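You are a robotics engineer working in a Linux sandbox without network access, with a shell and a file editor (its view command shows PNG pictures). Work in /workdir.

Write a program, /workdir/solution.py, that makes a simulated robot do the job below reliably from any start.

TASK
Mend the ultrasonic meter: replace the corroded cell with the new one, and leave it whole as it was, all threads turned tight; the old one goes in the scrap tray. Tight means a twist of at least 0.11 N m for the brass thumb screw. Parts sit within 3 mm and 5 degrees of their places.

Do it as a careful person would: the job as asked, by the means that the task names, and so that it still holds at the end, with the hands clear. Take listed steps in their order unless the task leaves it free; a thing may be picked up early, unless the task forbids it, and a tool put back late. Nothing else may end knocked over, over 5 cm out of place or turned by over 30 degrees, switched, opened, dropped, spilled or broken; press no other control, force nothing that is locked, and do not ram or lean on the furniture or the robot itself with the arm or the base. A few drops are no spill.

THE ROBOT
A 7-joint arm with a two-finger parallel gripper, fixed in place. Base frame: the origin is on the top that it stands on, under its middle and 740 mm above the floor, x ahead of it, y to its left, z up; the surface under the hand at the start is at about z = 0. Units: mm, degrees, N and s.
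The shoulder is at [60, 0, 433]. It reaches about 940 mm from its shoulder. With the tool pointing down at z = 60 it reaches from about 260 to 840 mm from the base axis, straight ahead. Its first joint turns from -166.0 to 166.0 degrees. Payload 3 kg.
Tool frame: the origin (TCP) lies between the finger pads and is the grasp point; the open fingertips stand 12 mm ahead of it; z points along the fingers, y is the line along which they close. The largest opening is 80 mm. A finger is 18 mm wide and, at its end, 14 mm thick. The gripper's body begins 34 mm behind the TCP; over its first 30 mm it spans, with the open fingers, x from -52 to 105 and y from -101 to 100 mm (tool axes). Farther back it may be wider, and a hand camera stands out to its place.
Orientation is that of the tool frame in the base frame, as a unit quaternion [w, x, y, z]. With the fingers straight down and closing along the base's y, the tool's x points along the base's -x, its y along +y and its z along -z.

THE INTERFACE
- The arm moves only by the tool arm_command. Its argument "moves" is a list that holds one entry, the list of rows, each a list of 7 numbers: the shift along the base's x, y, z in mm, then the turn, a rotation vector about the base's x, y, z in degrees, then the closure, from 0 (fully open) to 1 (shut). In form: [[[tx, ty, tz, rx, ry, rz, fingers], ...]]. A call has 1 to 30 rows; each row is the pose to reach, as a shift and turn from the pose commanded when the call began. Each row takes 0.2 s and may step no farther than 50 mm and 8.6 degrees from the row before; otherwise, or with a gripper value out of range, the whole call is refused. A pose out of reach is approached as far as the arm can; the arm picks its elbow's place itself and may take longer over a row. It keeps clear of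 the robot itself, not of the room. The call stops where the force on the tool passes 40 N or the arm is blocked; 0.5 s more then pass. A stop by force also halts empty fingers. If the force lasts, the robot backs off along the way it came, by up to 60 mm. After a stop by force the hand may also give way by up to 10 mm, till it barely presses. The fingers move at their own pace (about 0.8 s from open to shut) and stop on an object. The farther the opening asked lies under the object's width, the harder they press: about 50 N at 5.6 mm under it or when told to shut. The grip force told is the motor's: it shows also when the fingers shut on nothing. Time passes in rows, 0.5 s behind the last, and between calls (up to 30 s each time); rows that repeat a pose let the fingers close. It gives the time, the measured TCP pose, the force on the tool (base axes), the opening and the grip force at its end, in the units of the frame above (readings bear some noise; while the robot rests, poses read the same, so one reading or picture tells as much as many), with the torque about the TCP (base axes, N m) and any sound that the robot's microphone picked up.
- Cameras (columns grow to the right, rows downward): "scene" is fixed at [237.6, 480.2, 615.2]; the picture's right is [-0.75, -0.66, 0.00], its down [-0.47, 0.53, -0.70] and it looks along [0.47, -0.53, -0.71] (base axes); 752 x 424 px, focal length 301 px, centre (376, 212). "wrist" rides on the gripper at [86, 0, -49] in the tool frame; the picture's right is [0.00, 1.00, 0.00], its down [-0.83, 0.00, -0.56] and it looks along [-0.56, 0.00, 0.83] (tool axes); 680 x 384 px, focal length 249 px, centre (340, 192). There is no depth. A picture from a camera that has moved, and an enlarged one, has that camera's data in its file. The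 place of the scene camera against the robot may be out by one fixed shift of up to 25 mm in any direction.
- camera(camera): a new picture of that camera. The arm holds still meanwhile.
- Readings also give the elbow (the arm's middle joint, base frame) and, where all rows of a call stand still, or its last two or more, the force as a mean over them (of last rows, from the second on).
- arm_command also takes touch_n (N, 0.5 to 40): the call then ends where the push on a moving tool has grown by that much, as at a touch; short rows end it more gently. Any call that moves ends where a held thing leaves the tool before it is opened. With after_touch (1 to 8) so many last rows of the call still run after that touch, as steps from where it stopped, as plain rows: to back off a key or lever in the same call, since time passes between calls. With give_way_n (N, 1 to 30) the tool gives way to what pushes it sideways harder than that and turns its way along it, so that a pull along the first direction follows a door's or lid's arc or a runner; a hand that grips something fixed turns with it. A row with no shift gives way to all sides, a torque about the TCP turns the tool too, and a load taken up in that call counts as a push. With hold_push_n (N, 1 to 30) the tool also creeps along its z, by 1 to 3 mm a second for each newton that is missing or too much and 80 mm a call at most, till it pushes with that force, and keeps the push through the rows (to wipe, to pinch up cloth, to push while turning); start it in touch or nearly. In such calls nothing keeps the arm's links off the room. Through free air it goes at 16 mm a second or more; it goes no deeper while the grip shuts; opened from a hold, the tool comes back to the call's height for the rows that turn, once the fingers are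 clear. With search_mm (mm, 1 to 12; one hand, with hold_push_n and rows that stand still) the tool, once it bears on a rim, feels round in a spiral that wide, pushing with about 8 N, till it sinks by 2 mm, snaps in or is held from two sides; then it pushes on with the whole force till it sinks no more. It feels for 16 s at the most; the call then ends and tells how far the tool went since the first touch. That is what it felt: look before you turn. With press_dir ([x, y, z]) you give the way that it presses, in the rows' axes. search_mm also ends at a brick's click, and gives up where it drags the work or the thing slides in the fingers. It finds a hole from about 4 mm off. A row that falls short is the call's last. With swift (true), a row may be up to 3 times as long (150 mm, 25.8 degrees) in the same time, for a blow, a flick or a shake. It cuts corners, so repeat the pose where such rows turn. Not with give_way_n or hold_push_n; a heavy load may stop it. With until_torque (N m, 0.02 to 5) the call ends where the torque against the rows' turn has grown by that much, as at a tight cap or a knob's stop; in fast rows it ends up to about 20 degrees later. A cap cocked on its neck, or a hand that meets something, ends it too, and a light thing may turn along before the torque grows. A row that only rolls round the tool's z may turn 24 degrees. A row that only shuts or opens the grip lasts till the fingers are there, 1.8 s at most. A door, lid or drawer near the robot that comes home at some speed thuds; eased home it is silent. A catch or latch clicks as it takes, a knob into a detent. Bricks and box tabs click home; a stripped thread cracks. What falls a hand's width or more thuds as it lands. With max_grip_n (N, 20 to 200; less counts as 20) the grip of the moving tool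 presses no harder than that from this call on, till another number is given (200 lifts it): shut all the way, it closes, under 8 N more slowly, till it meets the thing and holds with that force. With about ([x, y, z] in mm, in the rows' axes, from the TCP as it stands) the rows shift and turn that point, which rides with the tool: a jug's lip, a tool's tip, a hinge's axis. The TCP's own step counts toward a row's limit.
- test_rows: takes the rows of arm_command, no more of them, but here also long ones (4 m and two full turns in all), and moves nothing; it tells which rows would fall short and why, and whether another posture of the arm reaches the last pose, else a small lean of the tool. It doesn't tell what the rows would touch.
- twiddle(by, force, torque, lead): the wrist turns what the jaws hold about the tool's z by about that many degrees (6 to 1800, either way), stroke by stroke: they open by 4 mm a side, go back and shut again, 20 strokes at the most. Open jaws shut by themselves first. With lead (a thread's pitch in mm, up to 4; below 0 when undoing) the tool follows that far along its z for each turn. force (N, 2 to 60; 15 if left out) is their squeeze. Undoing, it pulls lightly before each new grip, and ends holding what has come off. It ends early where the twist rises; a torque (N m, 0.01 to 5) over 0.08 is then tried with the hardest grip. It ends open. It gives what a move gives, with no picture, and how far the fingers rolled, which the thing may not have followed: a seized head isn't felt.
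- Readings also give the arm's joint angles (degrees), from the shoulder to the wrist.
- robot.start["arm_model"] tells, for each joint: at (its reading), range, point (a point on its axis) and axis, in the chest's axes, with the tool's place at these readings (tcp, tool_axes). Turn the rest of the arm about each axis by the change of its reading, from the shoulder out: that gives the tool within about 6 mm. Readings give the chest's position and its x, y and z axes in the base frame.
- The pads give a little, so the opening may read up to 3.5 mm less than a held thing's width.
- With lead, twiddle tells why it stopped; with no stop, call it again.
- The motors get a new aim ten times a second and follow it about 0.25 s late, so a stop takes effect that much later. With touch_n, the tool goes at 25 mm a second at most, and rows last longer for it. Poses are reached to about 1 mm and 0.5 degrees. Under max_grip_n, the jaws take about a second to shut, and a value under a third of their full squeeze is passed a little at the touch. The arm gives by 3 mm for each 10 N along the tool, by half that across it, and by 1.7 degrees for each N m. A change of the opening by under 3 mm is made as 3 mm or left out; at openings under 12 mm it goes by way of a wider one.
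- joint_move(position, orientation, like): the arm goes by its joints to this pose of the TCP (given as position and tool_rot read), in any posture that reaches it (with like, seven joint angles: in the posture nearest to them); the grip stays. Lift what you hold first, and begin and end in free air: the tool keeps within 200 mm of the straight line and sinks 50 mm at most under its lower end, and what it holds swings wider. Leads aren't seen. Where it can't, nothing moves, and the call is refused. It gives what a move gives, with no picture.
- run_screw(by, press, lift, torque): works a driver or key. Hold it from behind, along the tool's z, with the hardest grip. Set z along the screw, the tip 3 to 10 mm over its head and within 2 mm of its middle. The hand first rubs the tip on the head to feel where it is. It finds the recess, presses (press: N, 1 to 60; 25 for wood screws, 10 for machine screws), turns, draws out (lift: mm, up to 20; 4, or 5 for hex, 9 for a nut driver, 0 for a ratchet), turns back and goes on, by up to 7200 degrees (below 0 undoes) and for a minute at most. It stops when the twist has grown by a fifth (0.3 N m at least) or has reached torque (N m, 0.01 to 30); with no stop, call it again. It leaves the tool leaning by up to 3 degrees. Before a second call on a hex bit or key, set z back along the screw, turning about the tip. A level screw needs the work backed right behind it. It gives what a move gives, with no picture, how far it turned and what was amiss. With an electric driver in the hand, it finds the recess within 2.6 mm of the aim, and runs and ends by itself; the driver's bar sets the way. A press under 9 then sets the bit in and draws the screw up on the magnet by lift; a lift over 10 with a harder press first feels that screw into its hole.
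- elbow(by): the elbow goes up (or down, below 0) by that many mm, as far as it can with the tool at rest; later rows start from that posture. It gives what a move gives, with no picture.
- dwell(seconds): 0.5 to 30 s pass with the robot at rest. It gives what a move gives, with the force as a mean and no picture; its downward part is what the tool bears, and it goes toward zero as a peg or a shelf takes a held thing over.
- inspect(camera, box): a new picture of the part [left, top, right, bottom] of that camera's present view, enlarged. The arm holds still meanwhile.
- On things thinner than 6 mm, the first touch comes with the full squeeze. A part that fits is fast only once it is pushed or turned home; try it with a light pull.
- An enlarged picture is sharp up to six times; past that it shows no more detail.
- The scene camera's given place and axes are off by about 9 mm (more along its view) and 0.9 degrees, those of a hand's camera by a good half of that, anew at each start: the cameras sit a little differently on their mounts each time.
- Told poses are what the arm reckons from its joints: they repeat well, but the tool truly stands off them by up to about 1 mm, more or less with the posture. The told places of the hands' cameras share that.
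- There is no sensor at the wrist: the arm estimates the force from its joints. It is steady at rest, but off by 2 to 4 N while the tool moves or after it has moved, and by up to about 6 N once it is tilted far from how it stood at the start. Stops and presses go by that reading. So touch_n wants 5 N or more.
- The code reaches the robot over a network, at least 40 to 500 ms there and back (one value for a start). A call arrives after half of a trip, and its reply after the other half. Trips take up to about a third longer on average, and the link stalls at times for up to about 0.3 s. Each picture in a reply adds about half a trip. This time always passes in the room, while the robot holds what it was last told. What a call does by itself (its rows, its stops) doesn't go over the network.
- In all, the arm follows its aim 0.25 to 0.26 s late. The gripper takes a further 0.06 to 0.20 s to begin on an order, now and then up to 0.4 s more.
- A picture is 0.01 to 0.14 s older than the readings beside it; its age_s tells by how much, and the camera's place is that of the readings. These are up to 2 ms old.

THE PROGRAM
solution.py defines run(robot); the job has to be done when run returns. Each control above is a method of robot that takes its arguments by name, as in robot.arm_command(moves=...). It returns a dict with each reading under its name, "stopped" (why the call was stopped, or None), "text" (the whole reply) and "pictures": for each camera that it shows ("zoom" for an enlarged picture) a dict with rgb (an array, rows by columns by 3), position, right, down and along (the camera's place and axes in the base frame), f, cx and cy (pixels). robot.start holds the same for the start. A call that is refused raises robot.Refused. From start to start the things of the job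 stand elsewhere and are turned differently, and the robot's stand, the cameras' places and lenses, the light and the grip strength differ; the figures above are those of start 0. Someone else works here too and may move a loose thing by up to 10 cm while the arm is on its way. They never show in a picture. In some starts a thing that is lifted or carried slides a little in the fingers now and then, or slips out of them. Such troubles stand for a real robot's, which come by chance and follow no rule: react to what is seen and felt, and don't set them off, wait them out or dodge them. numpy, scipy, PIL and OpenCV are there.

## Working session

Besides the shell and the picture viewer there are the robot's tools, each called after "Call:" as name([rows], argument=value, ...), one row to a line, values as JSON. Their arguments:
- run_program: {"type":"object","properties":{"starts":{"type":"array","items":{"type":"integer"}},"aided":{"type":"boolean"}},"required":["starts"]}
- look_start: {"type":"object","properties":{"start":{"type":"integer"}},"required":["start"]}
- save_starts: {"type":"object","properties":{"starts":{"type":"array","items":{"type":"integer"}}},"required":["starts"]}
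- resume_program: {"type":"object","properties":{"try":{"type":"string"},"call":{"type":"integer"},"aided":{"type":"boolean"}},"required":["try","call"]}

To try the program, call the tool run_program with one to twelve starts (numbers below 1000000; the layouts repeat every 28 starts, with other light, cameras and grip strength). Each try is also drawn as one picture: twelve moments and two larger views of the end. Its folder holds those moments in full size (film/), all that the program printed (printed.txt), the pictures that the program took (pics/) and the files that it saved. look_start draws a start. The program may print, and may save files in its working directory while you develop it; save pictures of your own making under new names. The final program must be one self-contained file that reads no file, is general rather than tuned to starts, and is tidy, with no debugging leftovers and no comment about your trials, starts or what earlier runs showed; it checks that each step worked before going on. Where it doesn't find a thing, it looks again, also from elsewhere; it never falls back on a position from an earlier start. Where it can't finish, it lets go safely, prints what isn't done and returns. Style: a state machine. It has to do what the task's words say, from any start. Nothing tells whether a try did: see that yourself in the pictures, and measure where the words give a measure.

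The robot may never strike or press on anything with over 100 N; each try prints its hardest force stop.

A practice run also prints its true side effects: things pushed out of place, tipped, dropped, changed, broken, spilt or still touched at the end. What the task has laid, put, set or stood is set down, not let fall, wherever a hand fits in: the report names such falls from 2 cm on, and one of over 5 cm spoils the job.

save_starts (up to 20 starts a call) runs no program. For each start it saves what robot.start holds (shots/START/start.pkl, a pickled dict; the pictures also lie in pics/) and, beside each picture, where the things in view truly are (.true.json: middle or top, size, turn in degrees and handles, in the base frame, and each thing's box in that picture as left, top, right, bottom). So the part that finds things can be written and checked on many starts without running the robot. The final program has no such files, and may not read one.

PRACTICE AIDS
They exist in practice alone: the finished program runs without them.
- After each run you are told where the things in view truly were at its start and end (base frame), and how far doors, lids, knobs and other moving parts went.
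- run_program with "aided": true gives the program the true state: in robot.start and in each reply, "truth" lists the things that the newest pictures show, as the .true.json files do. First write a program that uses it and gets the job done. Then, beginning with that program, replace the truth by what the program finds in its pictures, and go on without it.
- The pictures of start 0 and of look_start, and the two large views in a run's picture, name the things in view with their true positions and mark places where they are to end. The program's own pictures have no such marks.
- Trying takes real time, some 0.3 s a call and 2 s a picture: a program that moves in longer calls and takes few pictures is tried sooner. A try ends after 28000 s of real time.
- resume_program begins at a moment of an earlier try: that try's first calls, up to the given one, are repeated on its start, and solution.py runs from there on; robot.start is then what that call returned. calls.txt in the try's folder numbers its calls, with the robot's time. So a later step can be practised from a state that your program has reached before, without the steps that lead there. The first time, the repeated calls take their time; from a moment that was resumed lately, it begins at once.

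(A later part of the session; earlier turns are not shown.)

View /workdir/pics/t.png

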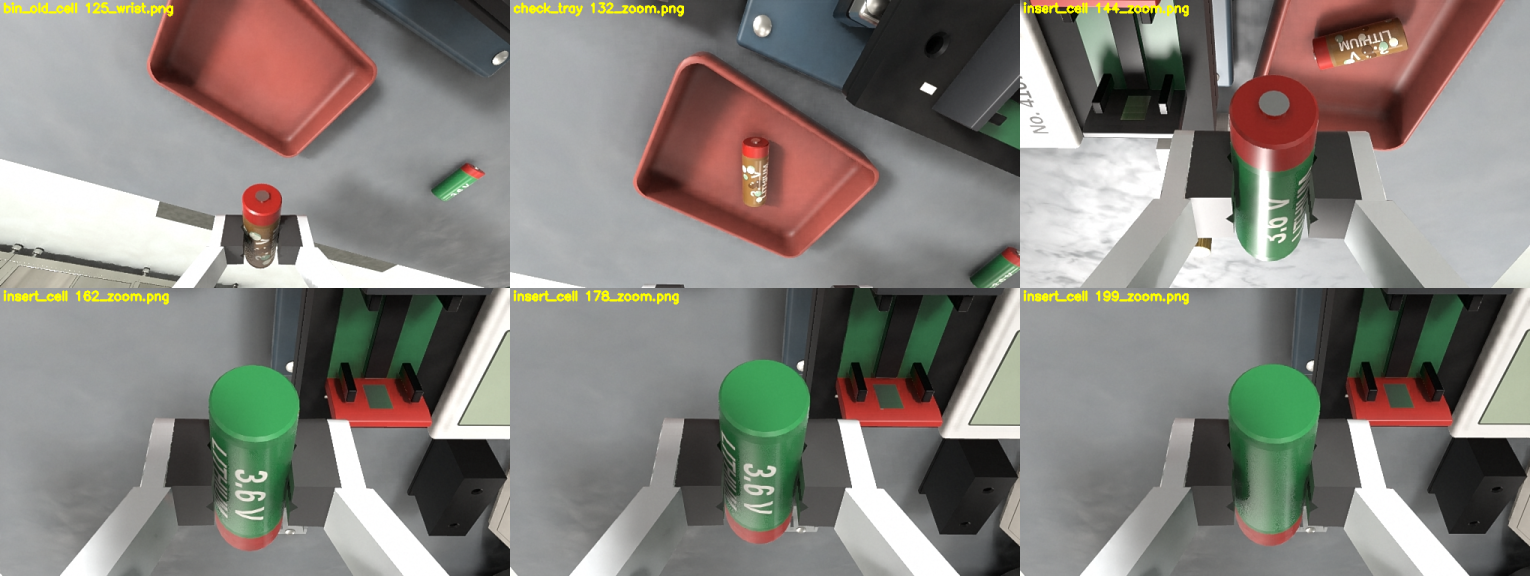

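```bash
cd /workdir && wc -l src/*.py && cat src/a_geom.py src/b_view.py
```

```text
  188 src/a_geom.py
  196 src/b_view.py
  313 src/c_find.py
  198 src/d_arm.py
  619 src/e_job.py
   70 src/z_dev.py
 1584 total
"""Change the cell of the ultrasonic meter.

A state machine: find the meter, calibrate the hand camera on its display, undo the thumb screws,
lift the cover off with the screws hanging in it, put the old cell in the scrap tray, press the new
one in with its red end at the red post, put the cover back and tighten the screws.

Units are mm, degrees and N. Poses are 4x4 matrices. The meter's frame lies on the table under the
middle of the cover, with x toward the red post and y toward the display.
"""
import itertools
from collections import Counter
from dataclasses import dataclass
from functools import cache

import cv2
import numpy as np
from scipy import ndimage
from scipy.optimize import least_squares
from scipy.spatial.transform import Rotation

# ---------------------------------------------------------------- sizes of the parts

DECK_Z = 78.0
SCREW_X = 44.0
HEAD_RADIUS, HEAD_HEIGHT = 9.0, 15.0
THREAD_PITCH, THREAD_ANGLE = 0.7, 2200.0
COVER_LENGTH, COVER_WIDTH, COVER_HEIGHT = 111.0, 45.0, 28.0
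CELL_RADIUS, CELL_RIM_RADIUS = 9.0, 8.8
CELL_BACK, CELL_BAND, CELL_FRONT = -24.35, 16.1, 23.55
CELL_LENGTH, CELL_SEAT_Z = 50.0, 91.0
LCD = (-3.5, 45.5, 35.4, 58.9)
LCD_Z = 84.3
TRAY_LENGTH, TRAY_WIDTH, TRAY_HEIGHT, TRAY_FLOOR = 140.0, 100.0, 30.0, 4.0
LEAFLET_WIDTH, LEAFLET_HEIGHT, LEAFLET_LEAN, LEAFLET_DEPTH = 420.0, 265.0, 125.0, 195.0

# Boxes are (x0, x1, y0, y1, z0, z1).
METER_BODY = (-57, 57, -24, 68, 0, LCD_Z)
METER_PIPE = (-79, 79, 10, 40, 20, 52)
METER_PARTS = [(-57, 57, -24, 68, 0, DECK_Z), (-57, 57, 28, 68, DECK_Z, LCD_Z),  # case, display
               (-104, 104, -28, 76, 0, 11), (-65, 65, -1, 51, 0, 58), METER_PIPE]  # plate, clamp, pipe
CELL_HOLDER = [(-31, -25.5, -16, 16, DECK_Z, 100), (25.5, 31, -16, 16, DECK_Z, 100),  # posts
               (-23, -17, -13, 13, DECK_Z, 96), (17, 23, -13, 13, DECK_Z, 96)]  # clips
SCREW_STAND = [(168, 250, 98, 126, 0, 43), (155, 265, 98, 126, 0, 8)]
PEG_STRIP = [(150, 342, -14, 17, 0, 4)] + [(x - 3, x + 3, y - 1.5, y + 1.5, 0, 13)
                                           for x in (180, 220, 270, 310) for y in (-9.5, 12.5)]
COVER_BOX = (-COVER_LENGTH / 2, COVER_LENGTH / 2, -COVER_WIDTH / 2, COVER_WIDTH / 2, 0, COVER_HEIGHT)
HEAD_BOXES = [(x - 11, x + 11, -11, 11, COVER_HEIGHT, COVER_HEIGHT + 21) for x in (-SCREW_X, SCREW_X)]
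CELL_BOX = (-26, 26, -9, 9, -9, 9)
TRAY_PARTS = [(-72, -61, -52, 52, 0, 32), (61, 72, -52, 52, 0, 32), (-72, 72, -52, -41, 0, 32),
              (-72, 72, 41, 52, 0, 32), (-72, 72, -52, 52, 0, TRAY_FLOOR)]
SHAPES = {"cover": [COVER_BOX] + HEAD_BOXES, "old cell": [CELL_BOX], "new cell": [CELL_BOX], "scrap tray": TRAY_PARTS}

# The robot: its slab and mast in the base frame, its hand in the tool frame.
SHOULDER, SHOULDER_Z = np.array([60.0, 0.0]), 433.0
WRIST_BEHIND, WRIST_INWARD, WRIST_REACH = 207.0, 88.0, 695.0
WRIST_ANGLES = (-223.0, 130.0)
ROBOT_STAND = [(-230, 145, -115, 220, 0, 102), (-200, -130, 145, 215, 0, 900)]
TABLE = (-2000, 2000, -2000, 2000, -100, 0)
FINGERTIP = 12.0
HAND_BOXES = [(-24, 24, -101, 101, -105, -34), (-53, -24, -17, 17, -88, -45),
              (70, 106, -16, 16, -88, -42), (24, 70, -7, 7, -100, -65), (-45, 45, -90, 85, -160, -105)]
WRIST_BOXES = [(-120, 46, -48, 56, -52, 82), (-136, -40, -48, 130, -36, 82)]


def finger_boxes(opening, narrowest=None):
    """The two fingers; with narrowest, all the room that they pass through while they close that far."""
    inner, outer = (opening if narrowest is None else narrowest) / 2, opening / 2
    return [(-9, 9, *sorted((side * inner, side * (outer + thickness))), top, tip)
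            for side in (-1, 1) for thickness, top, tip in ((14, -8, FINGERTIP), (25, -34, -8))]


# ---------------------------------------------------------------- poses

DOWN = np.diag([1.0, -1.0, -1.0, 1.0])  # frame @ DOWN is the tool pointing down, its camera on the frame's +x side


def wrap(angle):
    return (angle + 180.0) % 360.0 - 180.0


def unit(vector):
    return vector / np.linalg.norm(vector, axis=-1, keepdims=True)


def heading(vector):
    return float(np.degrees(np.arctan2(vector[1], vector[0])))


def motion(x=0.0, y=0.0, z=0.0, rx=0.0, ry=0.0, rz=0.0):
    """The pose of a shift and a rotation vector."""
    pose = np.eye(4)
    pose[:3, :3] = cv2.Rodrigues(np.radians([rx, ry, rz]).astype(float))[0]
    pose[:3, 3] = x, y, z
    return pose


def level(x, y, z, yaw):
    return motion(x, y, z, rz=yaw)


def raised(pose, height):
    return motion(z=height) @ pose


def inverse(pose):
    return np.linalg.inv(pose)


def apply(pose, points):
    return np.asarray(points, float) @ pose[:3, :3].T + pose[:3, 3]


def place(pose):
    return pose[:3, 3]


def yaw_of(pose):
    return heading(pose[:3, 0])


def tilt_of(pose):
    return float(np.degrees(np.arccos(np.clip(abs(pose[2, 2]), 0, 1))))


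def rotation_between(start, end):
    return Rotation.from_matrix(end[:3, :3] @ start[:3, :3].T).as_rotvec(degrees=True)


def stepped(pose, step):
    """A pose after a shift and a turn about its own origin, both in the base's axes."""
    after = motion(0, 0, 0, *step[3:6]) @ pose
    after[:3, 3] = place(pose) + step[:3]
    return after


def step_between(start, end):
    return np.concatenate([place(end) - place(start), rotation_between(start, end)])


def distance(a, b):
    return float(np.linalg.norm(place(a) - place(b)))


def grown(box, margin):
    return tuple(np.array(box) + margin * np.array([-1, 1, -1, 1, -1, 1]))


def pack(solids):
    """Turn (pose, box) pairs into arrays of middles, axes and half sizes."""
    poses, boxes = np.array([pose for pose, _ in solids]), np.array([box for _, box in solids], float)
    middles = (poses[:, :3, :3] @ (boxes[:, ::2] + boxes[:, 1::2])[..., None] / 2)[..., 0] + poses[:, :3, 3]
    return middles, poses[:, :3, :3].transpose(0, 2, 1), (boxes[:, 1::2] - boxes[:, ::2]) / 2


def gap(first, second):
    """The least gap between two packs of boxes, by separating axes; below 0 where they overlap."""
    (middle_a, axes_a, half_a), (middle_b, axes_b, half_b) = first, second
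    pairs = len(middle_a), len(middle_b)
    crossed = np.cross(axes_a[:, None, :, None], axes_b[None, :, None]).reshape(*pairs, 9, 3)
    ways = np.concatenate([np.broadcast_to(axes_a[:, None], (*pairs, 3, 3)),
                           np.broadcast_to(axes_b[None], (*pairs, 3, 3)), unit(crossed + 1e-9)], 2)
    apart = np.abs(ways @ (middle_b[None] - middle_a[:, None])[..., None])[..., 0]
    apart -= np.abs(ways @ (axes_a * half_a[..., None]).transpose(0, 2, 1)[:, None]).sum(-1)
    apart -= np.abs(ways @ (axes_b * half_b[..., None]).transpose(0, 2, 1)[None]).sum(-1)
    return float(apart.max(-1).min())


def hidden_by(box, eye, points):
    """Which points the box hides from the eye; all are given in the box's frame."""
    ray = points - eye
    ray = np.where(np.abs(ray) < 1e-9, 1e-9, ray)
    a, b = (np.array(box[::2]) - eye) / ray, (np.array(box[1::2]) - eye) / ray
    enter, leave = np.minimum(a, b).max(-1), np.maximum(a, b).min(-1)
    return (enter < leave) & (leave > 0) & (enter < 0.995)


def ring(x, radius, count=48):
    """A circle about the x axis."""
    angles = np.linspace(0, 2 * np.pi, count, endpoint=False)
    return np.stack([np.full(count, x), radius * np.cos(angles), radius * np.sin(angles)], 1)


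def grid(*axes):
    return np.array(list(itertools.product(*axes)), float)


def corners_of(box):
    return grid(box[:2], box[2:4], box[4:])

# ---------------------------------------------------------------- pictures

def told_pose(picture):
    """The camera's pose as the robot tells it: x to the right, y down, z along the view."""
    left, _, right = np.linalg.svd(np.array([picture["right"], picture["down"], picture["along"]], float).T)
    pose = np.eye(4)
    pose[:3, :3], pose[:3, 3] = left @ right, picture["position"]
    return pose


def colour_cast(rgb):
    """The tint of the picture's grey things, as a gain for each channel."""
    pixels = rgb[::4, ::4].reshape(-1, 3).astype(float)
    pixels = pixels[(pixels.min(1) > 35) & (pixels.max(1) < 245)]
    if len(pixels) < 50:
        return np.ones(3)
    return np.median(pixels / pixels.mean(1, keepdims=True), 0)


class View:
    """A picture with its camera. The blockers are (pose, box) pairs that may hide things in it."""

    def __init__(self, picture, mount_error=np.zeros(6), cast=None, blockers=()):
        self.told = told_pose(picture)
        self.pose = self.told @ motion(*mount_error)
        self.f = picture["f"]
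        self.centre = np.array([picture["cx"], picture["cy"]]) - 0.5
        self.rgb = np.asarray(picture["rgb"])
        self.size = np.array(self.rgb.shape[1::-1])
        self.cast = colour_cast(self.rgb) if cast is None else cast
        self.colour = (self.rgb / self.cast).astype(np.float32)
        self.grey = self.colour.mean(2)
        self.blockers = list(blockers)

    def project(self, points, pose=None):
        pose = self.pose if pose is None else pose
        local = (np.asarray(points, float) - place(pose)) @ pose[:3, :3]
        return self.centre + self.f * local[..., :2] / np.maximum(local[..., 2:], 1.0)

    def ray(self, pixel):
        return unit(self.pose[:3, :3] @ np.append((np.asarray(pixel) - self.centre) / self.f, 1.0))

    def on_plane(self, pixel, z):
        """Where the pixel's ray meets that height, or None."""
        ray = self.ray(pixel)
        return None if ray[2] > -0.1 else place(self.pose) + ray * (z - self.pose[2, 3]) / ray[2]

    def scale(self, point):
        """Pixels per mm at that point."""
        return self.f / max((point - place(self.pose)) @ self.pose[:3, 2], 1.0)

    def within(self, pixels, border=2.0):
        return ((pixels >= border) & (pixels <= self.size - 1 - border)).all(-1)

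    def sees(self, points, blockers=()):
        seen = self.within(self.project(points))
        for pose, box in self.blockers + list(blockers):
            into = inverse(pose)
            seen &= ~hidden_by(box, apply(into, place(self.pose)), apply(into, points))
        return seen

    def unblocked(self, border=0):
        """The pixels that lie more than border pixels from the blockers and the picture's edge."""
        mask = np.ones(self.grey.shape, np.uint8)
        for pose, box in self.blockers:
            outline = cv2.convexHull(self.project(apply(pose, corners_of(box))).astype(np.int32))
            cv2.fillConvexPoly(mask, outline, 0)
        return cv2.erode(mask, np.ones((2 * border + 1,) * 2, np.uint8), borderValue=0) > 0

    @staticmethod
    def sample(image, pixels):
        coordinates = [pixels[..., 1], pixels[..., 0]]
        if image.ndim == 2:
            return ndimage.map_coordinates(image, coordinates, order=1, mode="nearest")
        return np.stack([View.sample(image[..., i], pixels) for i in range(image.shape[2])], -1)

    def hue_map(self, name, blur=0.7):
        """How red, green, pale green or brass-coloured each pixel is; grey gives 0."""
        r, g, b = cv2.split(cv2.GaussianBlur(self.colour, (0, 0), blur))
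        total = r + g + b + 25.0
        if name == "red":
            return (r - g - np.abs(g - b)) / total
        if name == "green":
            return (g - np.maximum(r, b)) / total
        if name == "pale green":
            return (2 * g - r - b) / total
        return (g - b - 0.8 * np.abs(0.78 * r - g)) / total


def blobs(mask, least_area, close=0):
    """The pixels (column, row) of each patch of a mask, the largest first."""
    mask = mask.astype(np.uint8)
    joined = cv2.morphologyEx(mask, cv2.MORPH_CLOSE, np.ones((close, close), np.uint8)) if close > 1 else mask
    _, labels, stats, _ = cv2.connectedComponentsWithStats(joined)
    found = []
    for label in np.argsort(-stats[1:, cv2.CC_STAT_AREA]) + 1:
        x, y, w, h, area = stats[label]
        if area < least_area:
            break
        rows, columns = np.nonzero(labels[y:y + h, x:x + w] == label)
        found.append(np.stack([columns + x, rows + y], 1).astype(float))
    return found


def trace(view, points, tangents, reach, dark_line=False):
    """Look across a predicted outline, up to reach mm to each side, for its edge or dark line.

    Gives the pixels found, the normals in the picture, and which points gave a result.
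    """
    pixels = view.project(points)
    along = unit(view.project(points + 0.1 * tangents) - pixels + 1e-12)
    normals = along[:, ::-1] * (-1, 1)
    scale = view.scale(points.mean(0))
    half = int(np.clip(reach * scale, 3, 60)) + 2
    offsets = np.arange(-half, half + 0.1, 0.5)
    spread = np.linspace(-1, 1, 5) * np.clip(0.7 * scale, 1.0, 4.0)
    probes = (pixels[:, None, None] + offsets[:, None, None] * normals[:, None, None]
              + spread[:, None] * along[:, None, None])
    if dark_line:
        profile = view.sample(view.grey, probes).mean(2)
        width = 2 * np.clip(0.45 * scale, 1.0, 3.0)
        strength = ndimage.gaussian_filter1d(profile, width, 1, order=2, mode="nearest") * width ** 2
    else:
        profile = view.sample(view.colour, probes).mean(2)
        slope = ndimage.gaussian_filter1d(profile, 2.2, 1, order=1, mode="nearest")
        strength = np.linalg.norm(slope, axis=2) * 2.2
    peaks = (strength[:, 1:-1] >= strength[:, :-2]) & (strength[:, 1:-1] > strength[:, 2:])
    merit = np.sqrt(np.maximum(strength[:, 1:-1], 0)) * np.exp(-0.7 * (offsets[1:-1] / half) ** 2) * peaks
    best, each = merit.argmax(1) + 1, np.arange(len(points))
    before, at, after = (strength[each, best + i] for i in (-1, 0, 1))
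    offset = offsets[best] + 0.25 * (before - after) / np.minimum(before - 2 * at + after, -1e-6)
    found = pixels + np.clip(offset, -half, half)[:, None] * normals
    return found, normals, (merit.max(1) > 0) & (at > 3.0) & view.within(found, 3)


def fit_outline(views, outline, pose, slack, reaches, dark_line=False):
    """Move a pose, by about the six values of slack, until its outline lies on the pictures' edges.

    outline(view, pose) gives the visible points and their tangents in the thing's own frame.
    Returns the pose and the share of the outline that was found where it should be.
    """
    slack, change, share = np.array(slack, float), np.zeros(6), 0.0
    for reach in reaches:
        now, matches, wanted = pose @ motion(*change), [], 0
        for view in views:
            points, tangents = outline(view, now)
            if len(points) < 4:
                continue
            found, normals, good = trace(view, apply(now, points), tangents @ now[:3, :3].T, reach, dark_line)
            tolerance = max(0.15 * reach * view.scale(place(now)), 0.5)
            matches.append((view, points[good], found[good], normals[good], tolerance))
            wanted += len(points)
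        if sum(len(match[1]) for match in matches) < 8:
            return now, 0.0

        def misses(values):
            moved = pose @ motion(*values)
            return np.concatenate([((view.project(apply(moved, points)) - found) * normals).sum(1) / tolerance
                                   for view, points, found, normals, tolerance in matches])

        def cost(values):
            miss = misses(values)
            return np.concatenate([np.sign(miss) * np.sqrt(np.log1p(miss ** 2)), values / slack])

        change = least_squares(cost, change, x_scale=slack, max_nfev=25).x
        share = float((np.abs(misses(change)) < 2.5).sum() / wanted)
    return pose @ motion(*change), share


def fit_hulls(parts, pose, slack):
    """Move a pose until bodies fill patches of pixels. parts holds (view, body's points, pixels).

    Returns the pose and the typical miss in mm.
    """
    directions = ring(0, 1, 32)[:, 1:]
    slack, terms = np.array(slack, float), []
    for view, points, pixels in parts:
        extent = pixels @ directions.T
        columns, rows = pixels[extent.argmax(0)].astype(int).T
        uncut = view.unblocked(2)[rows, columns]
        terms.append((view, points, directions[uncut], extent.max(0)[uncut] + 0.5, view.scale(place(pose))))

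    def misses(values):
        moved = pose @ motion(*values)
        return np.concatenate([((view.project(apply(moved, points)) @ ways.T).max(0) - extent) / scale
                               for view, points, ways, extent, scale in terms])

    def cost(values):
        miss = misses(values) / 0.7
        return np.concatenate([np.sign(miss) * np.sqrt(2 * np.sqrt(1 + miss ** 2) - 2), values / slack])

    change = least_squares(cost, np.zeros(6), x_scale=slack, max_nfev=40).x
    miss = np.abs(misses(change))
    return pose @ motion(*change), float(np.percentile(miss, 70)) if len(miss) > 8 else np.inf
```

```bash
cd /workdir && cat src/c_find.py
```

```text
# ---------------------------------------------------------------- finding the meter

def meter_pattern():
    """Points on and round the shut meter, each with its brightness from 0 to 1."""
    top = DECK_Z + COVER_HEIGHT
    groups = [(grid((-24, -12, 0, 12, 24), (-15, 0, 15), [top]), 1.0),
              (grid((-50, 50), (-17, 17), [top]), 1.0),
              (grid((-46, -30, -14), (34, 48, 62), [LCD_Z + 0.5]), 0.9),
              (grid((6, 21, 36), (42, 53), [LCD_Z + 0.5]), 0.7),
              (grid((-92, 92), (0, 16, 32, 48), [12]), 0.2),
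              (grid((-75, 75), (-18, 66), [12]), 0.2),
              (grid((-45, -22, 0, 22, 45), (-24.5, 68.5), [68]), 0.0),
              (grid((-57.5, 57.5), (-12, 10, 32, 54), [68]), 0.0),
              (grid((-125, 125), (-20, 25, 70), [0]), 0.5),
              (grid((-70, 0, 70), (-55, 100), [0]), 0.5)]
    return np.vstack([points for points, _ in groups]), np.concatenate([np.full(len(p), v) for p, v in groups])


def brass_spots(view, z):
    """The middles of brass patches that could be screw heads at that height, as (pixel, point)."""
    spots = []
    for pixels in blobs(view.hue_map("brass") > 0.075, 3, close=3)[:60]:
        pixel = (pixels.min(0) + pixels.max(0)) / 2
        point = view.on_plane(pixel, z)
        if point is not None and 40 < len(pixels) / view.scale(point) ** 2 < 900:
            spots.append((pixel, point))
    return spots


def find_meter(view):
    """Rough poses of the meter as (score, pose), the likeliest first."""
    points, shades = meter_pattern()
    head_z = DECK_Z + COVER_HEIGHT + 9
    brightness = np.log(cv2.GaussianBlur(view.grey, (0, 0), 0.8) + 12)
    brass = cv2.dilate(view.hue_map("brass"), np.ones((3, 3), np.uint8))
    solids = [METER_BODY, (*COVER_BOX[:4], DECK_Z, DECK_Z + COVER_HEIGHT - 0.5)]
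    results = []
    for _, head in brass_spots(view, head_z):
        if not 250 < np.linalg.norm(head[:2] - SHOULDER) < 850:
            continue
        poses = np.array([level(head[0], head[1], 0, yaw) @ motion(x=end * SCREW_X)
                          for yaw in range(0, 360, 3) for end in (-1, 1)])
        turns, origins = poses[:, :3, :3], poses[:, None, :3, 3]
        eyes = (place(view.pose) - origins) @ turns
        world = points @ turns.transpose(0, 2, 1) + origins
        pixels = view.project(world)
        seen = view.sees(world)
        for box in solids:
            seen &= ~hidden_by(box, eyes, points)
        count = np.maximum(seen.sum(1, keepdims=True), 1)
        values = view.sample(brightness, pixels)
        a = (values - (values * seen).sum(1, keepdims=True) / count) * seen
        b = (shades - (shades * seen).sum(1, keepdims=True) / count) * seen
        match = (a * b).sum(1) / np.sqrt((a * a).sum(1) * (b * b).sum(1) + 1e-6)
        heads = view.project(grid((-SCREW_X, SCREW_X), [0], [head_z]) @ turns.transpose(0, 2, 1) + origins)
        both = np.where(view.within(heads), np.clip(view.sample(brass, heads) / 0.1, 0, 1), 0.3).min(1)
        score = match * np.minimum(count[:, 0] / 40, 1) + 0.3 * both
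        results.append((float(score.max()), poses[score.argmax()]))
    return sorted(results, key=lambda result: -result[0])


def lcd_outline(view, pose):
    x0, x1, y0, y1 = LCD
    long_sides = grid(np.linspace(x0 + 4, x1 - 4, 12), (y0, y1), [LCD_Z])
    short_sides = grid((x0, x1), np.linspace(y0 + 3.5, y1 - 3.5, 8), [LCD_Z])
    points = np.vstack([long_sides, short_sides])
    tangents = np.repeat([[1.0, 0, 0], [0, 1.0, 0]], [len(long_sides), len(short_sides)], 0)
    seen = view.sees(apply(pose, points))
    return points[seen], tangents[seen]


def match_lcd(view, meter, span, yaws):
    """Slide the meter's pose, by up to span mm and the given turns, until its LCD lies on the pale green patch."""
    x0, x1, y0, y1 = LCD
    step, rim = 0.5, 5.0
    xs, ys = np.arange(x0 - rim, x1 + rim, step), np.arange(y0 - rim, y1 + rim, step)
    inside = np.maximum.outer(np.maximum(y0 - ys, ys - y1), np.maximum(x0 - xs, xs - x1)) < 0
    template = cv2.GaussianBlur(inside.astype(np.float32), (0, 0), 1.5)
    tint = np.clip(view.hue_map("pale green", 1.5), 0, 0.06)
    pad = int(span / step)
    wide_x, wide_y = np.meshgrid(*(v[0] + step * np.arange(-pad, len(v) + pad) for v in (xs, ys)))
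    plane = np.stack([wide_x, wide_y, np.full(wide_x.shape, LCD_Z)], -1)
    middle = motion((x0 + x1) / 2, (y0 + y1) / 2)
    best = (-1.0, meter)
    for yaw in yaws:
        pose = meter @ middle @ motion(rz=yaw) @ inverse(middle)
        patch = view.sample(tint, view.project(apply(pose, plane)))
        _, score, _, (column, row) = cv2.minMaxLoc(cv2.matchTemplate(patch, template, cv2.TM_CCOEFF_NORMED))
        if score > best[0]:
            best = (score, pose @ motion((column - pad) * step, (row - pad) * step))
    return best[1]


def calibrate(sightings, meter):
    """Solve for the camera's mount error and the meter's pose from (view, fitted meter pose) pairs.

    Each view may also be off by a little of its own, as the arm's reckoning is.
    """
    traces = []
    for view, pose in sightings:
        points, tangents = lcd_outline(view, pose)
        found, normals, good = trace(view, apply(pose, points), tangents @ pose[:3, :3].T, 0.8, dark_line=True)
        traces.append((view, points[good], found[good], normals[good]))
    arm_slack = np.tile([0.35] * 3 + [0.06] * 3, len(traces))

    def meter_at(values):
        return level(*(place(meter)[:2] + values[6:8]), values[8], yaw_of(meter) + values[9])

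    def cost(values):
        mount, pose = motion(*values[:6]), meter_at(values)
        terms = [values[:6] / [5, 5, 7, 0.7, 0.7, 0.7], values[8:9] / 0.3, values[10:] / arm_slack]
        for (view, points, found, normals), own in zip(traces, values[10:].reshape(-1, 6)):
            pixels = view.project(apply(pose, points), view.told @ motion(*own) @ mount)
            miss = ((pixels - found) * normals).sum(1) / 0.5
            terms.append(np.sign(miss) * np.sqrt(2 * np.sqrt(1 + miss ** 2) - 2))
        return np.concatenate(terms)

    values = least_squares(cost, np.zeros(10 + len(arm_slack)), max_nfev=60).x
    return values[:6], meter_at(values), float(np.abs(values[10:] / arm_slack).max())


# ---------------------------------------------------------------- finding the loose things

def find_leaflet(views, meter):
    """The pose of the middle of the leaflet's foot, with y toward its back, or None."""
    half = LEAFLET_WIDTH / 2
    slope = unit(np.array([0, LEAFLET_LEAN, LEAFLET_HEIGHT]))
    foot = grid(np.linspace(-half + 8, half - 8, 28), [0], [0])
    rise = np.linspace(15, 150, 7)[:, None] * slope
    edge = np.vstack([foot, rise + (half, 0, 0), rise - (half, 0, 0)])
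    inward = np.vstack([np.tile(slope * 1.3, (len(foot), 1)), np.repeat([[-1, 0, 0], [1, 0, 0]], len(rise), 0)])
    outward = -inward * (1, 1.7, 0)
    images = [np.log(cv2.GaussianBlur(view.grey, (0, 0), 0.8) + 12) for view in views]
    solids = [(meter, (*METER_BODY[:5], 125))]

    def scores(guesses):
        poses = np.array([meter @ level(x, y, 0, yaw) for x, y, yaw in guesses])
        inner, outer = ((edge + 4.5 * way) @ poses[:, :3, :3].transpose(0, 2, 1) + poses[:, None, :3, 3]
                        for way in (inward, outward))
        total, count = np.zeros(inner.shape[:2]), np.zeros(inner.shape[:2])
        for view, image in zip(views, images):
            seen = view.sees(inner, solids)
            step = view.sample(image, view.project(inner)) - view.sample(image, view.project(outer))
            total += np.clip(step / 0.25, -0.5, 1) * seen
            count += seen
        return (total / np.maximum(count, 1)).mean(1)

    def best_of(xs, ys, yaws):
        guesses = grid(xs, ys, yaws)
        score = np.concatenate([scores(part) for part in np.array_split(guesses, len(guesses) // 1500 + 1)])
        return guesses[score.argmax()], score.max()

    (x, y, yaw), _ = best_of(range(-240, 241, 120), range(90, 380, 4), np.arange(-24, 24.1, 1.5))
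    shifts = np.arange(-160, 161, 4)
    score, x, y, yaw = max((s, *guess) for guess, s in (
        best_of([x + shift], y + shift * np.tan(np.radians(yaw)) + np.arange(-6, 7, 2), yaw + np.arange(-2, 2.1, 0.5))
        for shift in shifts))
    return meter @ level(x, y, 0, yaw) if score > 0.4 else None


def leaflet_solids():
    """The leaflet's leaning face and what stands behind it, with a margin, in the leaflet's frame."""
    half, slant = LEAFLET_WIDTH / 2 + 8, np.hypot(LEAFLET_LEAN, LEAFLET_HEIGHT)
    face = motion(rx=-np.degrees(np.arctan2(LEAFLET_LEAN, LEAFLET_HEIGHT)))
    return [(face, (-half, half, -5, 20, 0, slant + 8)),
            (np.eye(4), (-half, half, LEAFLET_LEAN * 0.7, LEAFLET_DEPTH + 10, 0, LEAFLET_HEIGHT * 0.7))]


def shows_leaflet(view, pixel, leaflet):
    """Whether that pixel looks at the leaflet's face, where cells and screws are drawn."""
    if leaflet is None:
        return False
    eye, ray = apply(inverse(leaflet), place(view.pose)), view.ray(pixel) @ leaflet[:3, :3]
    normal = np.array([0, -LEAFLET_HEIGHT, LEAFLET_LEAN])
    if ray @ normal >= 0:
        return False
    x, _, z = eye - ray * (eye @ normal) / (ray @ normal)
    return abs(x) < LEAFLET_WIDTH / 2 + 5 and 12 < z < LEAFLET_HEIGHT + 15


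def tray_body():
    corners = [(sx * (TRAY_LENGTH / 2 - inset), sy * (TRAY_WIDTH / 2 - inset), z)
               for inset, z in ((14, TRAY_HEIGHT - 1), (20, 1)) for sx in (-1, 1) for sy in (-1, 1)]
    return np.vstack([ring(0, 14, 16)[:, [1, 2, 0]] + corner for corner in corners])


def find_tray(view):
    """The pose of the red tray, or None."""
    fits = []
    for pixels in blobs((view.hue_map("red") > 0.09) & view.unblocked(), 150, close=5)[:4]:
        rim = [view.on_plane(pixel, TRAY_HEIGHT * 0.7) for pixel in cv2.convexHull(pixels.astype(np.float32))[:, 0]]
        if any(point is None for point in rim):
            continue
        (x, y), sides, angle = cv2.minAreaRect(np.array([point[:2] for point in rim], np.float32))
        if min(sides) > 70 and 110 < max(sides) < 200:
            fits += [fit_hulls([(view, tray_body(), pixels)], level(x, y, 0, angle + turn), (50, 50, .01, .01, .01, 30))
                     for turn in (0, 90)]
    pose, miss = min(fits, key=lambda fit: fit[1], default=(None, np.inf))
    return pose if miss < 6 else None


def cell_body():
    return np.vstack([ring(CELL_BACK, CELL_RADIUS), ring(CELL_FRONT, CELL_RADIUS)])


def cell_outline(view, pose):
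    """The cell's two long sides, the rims of its ends and the edge of its red band, as far as they show."""
    eye = apply(inverse(pose), place(view.pose))
    toward, spread = np.arctan2(eye[2], eye[1]), np.arccos(min(CELL_RADIUS / np.hypot(*eye[1:]), 1.0))
    points, tangents = [], []
    for angle, x in itertools.product((toward - spread, toward + spread), np.linspace(-22, 21, 14)):
        points.append((x, CELL_RADIUS * np.cos(angle), CELL_RADIUS * np.sin(angle)))
        tangents.append((1.0, 0.0, 0.0))
    for x, radius, far_side in ((CELL_BACK, CELL_RIM_RADIUS, eye[0] < CELL_BACK), (CELL_BAND, CELL_RADIUS, False),
                                (CELL_FRONT, CELL_RIM_RADIUS, eye[0] > CELL_FRONT)):
        for angle in toward + np.pi * far_side + np.linspace(-1.1, 1.1, 11):
            points.append((x, radius * np.cos(angle), radius * np.sin(angle)))
            tangents.append((0.0, -np.sin(angle), np.cos(angle)))
    seen = view.sees(apply(pose, points))
    return np.array(points)[seen], np.array(tangents)[seen]


def cell_patches(view, name):
    """Patches of that hue with red beside them, as (body's pixels, red pixels)."""
    scale = view.f / max(view.pose[2, 3], 100.0)
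    free = view.unblocked()
    red = (view.hue_map("red") > 0.12) & free
    body = (view.hue_map("green" if name == "new cell" else "brass") > 0.06) & free
    for pixels in blobs(body, max(100 * scale ** 2, 10), close=int(np.clip(4 * scale, 3, 25)))[:8]:
        outside = np.ones(red.shape, np.uint8)
        outside[pixels[:, 1].astype(int), pixels[:, 0].astype(int)] = 0
        near = cv2.distanceTransform(outside, cv2.DIST_L2, 3) < 0.75 * np.sqrt(len(pixels)) + 2
        for band in blobs(red & near, max(0.05 * len(pixels), 3))[:2]:
            yield pixels, band


def find_cell(view, name, meter, leaflet):
    """The pose of a lying cell of that hue, with x toward its red end, or None."""
    fits = []
    for body, band in cell_patches(view, name):
        over_meter = view.on_plane(body.mean(0), CELL_SEAT_Z)
        if over_meter is None or shows_leaflet(view, body.mean(0), leaflet):
            continue
        x, y, _ = apply(inverse(meter), over_meter)
        on_meter = METER_BODY[0] < x < METER_BODY[1] and METER_BODY[2] < y < METER_BODY[3]
        z = CELL_SEAT_Z if on_meter else CELL_RADIUS + 1
        back, front = view.on_plane(body.mean(0), z), view.on_plane(band.mean(0), z)
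        if front is None or not 12 < np.linalg.norm(front - back) < 45 or np.linalg.norm(back - place(meter)) > 520:
            continue
        guess = level(*(0.8 * back + 0.2 * front), heading(front - back))
        pose, miss = fit_hulls([(view, cell_body(), np.vstack([body, band]))], guess, (20, 20, 3, .01, 4, 30))
        fits.append((miss / (1.0 + 0.8 / view.scale(place(pose))), pose))
    miss, pose = min(fits, key=lambda fit: fit[0], default=(np.inf, None))
    return pose if miss < 1 else None


def fit_held_cell(view, name, guess):
    """The pose of the cell in the fingers, where it may have slid and tipped; None if it isn't made out."""
    slack = (10, 0.7, 5, .01, 12, 0.7)
    middle, starts = view.project(place(guess)), [guess]
    for body, band in cell_patches(view, name):
        if np.linalg.norm(body.mean(0) - middle) < 25 * view.scale(place(guess)):
            starts.append(fit_hulls([(view, cell_body(), np.vstack([body, band]))], guess, slack)[0])
    pose, share = max((fit_outline([view], cell_outline, start, slack, (2, 1, 0.6)) for start in starts),
                      key=lambda fit: fit[1])
    return pose if share > 0.6 else None


def cover_outline(view, pose):
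    """The edges of the cover that face the camera and aren't hidden by the screws' heads."""
    eye = apply(inverse(pose), place(view.pose))
    limits = np.reshape(COVER_BOX, (3, 2))
    faces = np.stack([eye < limits[:, 0] - 3, eye > limits[:, 1] + 3], 1)
    points, tangents = [], []
    for axis, a, b in ((0, 1, 2), (1, 0, 2), (2, 0, 1)):
        for i, j in itertools.product((0, 1), repeat=2):
            if faces[a, i] or faces[b, j]:
                edge = np.zeros(((16, 12, 6)[axis], 3))
                edge[:, axis] = np.linspace(limits[axis, 0] + 3, limits[axis, 1] - 3, len(edge))
                edge[:, a], edge[:, b] = limits[a, i], limits[b, j]
                points.append(edge)
                tangents.append(np.tile(np.eye(3)[axis], (len(edge), 1)))
    points, tangents = np.vstack(points), np.vstack(tangents)
    seen = view.sees(apply(pose, points), [(pose, box) for box in HEAD_BOXES])
    return points[seen], tangents[seen]


def find_cover(view, last):
    """The pose of the cover, found by its two screw heads and turned as it last was, or None."""
    head_z = COVER_HEIGHT + 12
    eye, fits = place(view.pose), []
    spots = [view.on_plane((pixels.min(0) + pixels.max(0)) / 2, 0)
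             for pixels in blobs(view.hue_map("brass") > 0.075, 12, close=3)[:8]]
    for a, b in itertools.combinations([spot for spot in spots if spot is not None], 2):
        middle = eye + ((a + b) / 2 - eye) * 2 * SCREW_X / max(np.linalg.norm(a - b), 1.0)
        if -20 < middle[2] - head_z < 125:
            yaw = yaw_of(last) + wrap(2 * (heading(b - a) - yaw_of(last))) / 2
            guess = level(*middle[:2], max(middle[2] - head_z, 0), yaw)
            fits.append(fit_outline([view], cover_outline, guess, (6, 6, 6, 5, 5, 5), (6, 3, 1.5, 1)))
    pose, share = max(fits, key=lambda fit: fit[1], default=(None, 0))
    return pose if share > 0.55 else None


def fit_held_cover(view, guess):
    """The pose of the cover in the fingers, where it may have slid and tipped; None if it isn't made out."""
    best = (None, 0.55)
    for x, z, pitch in [(0, 0, 0), *grid((0, -8, 8), (0, -7), (0, -9, 9))]:
        fit = fit_outline([view], cover_outline, guess @ motion(x, 0, z, ry=pitch), (8, .7, 5, .5, 8, .7), (5, 2.5, 1, .6))
        best = max(best, fit, key=lambda fit: fit[1])
        if best[1] > 0.8:
            break
    return best[0]
```

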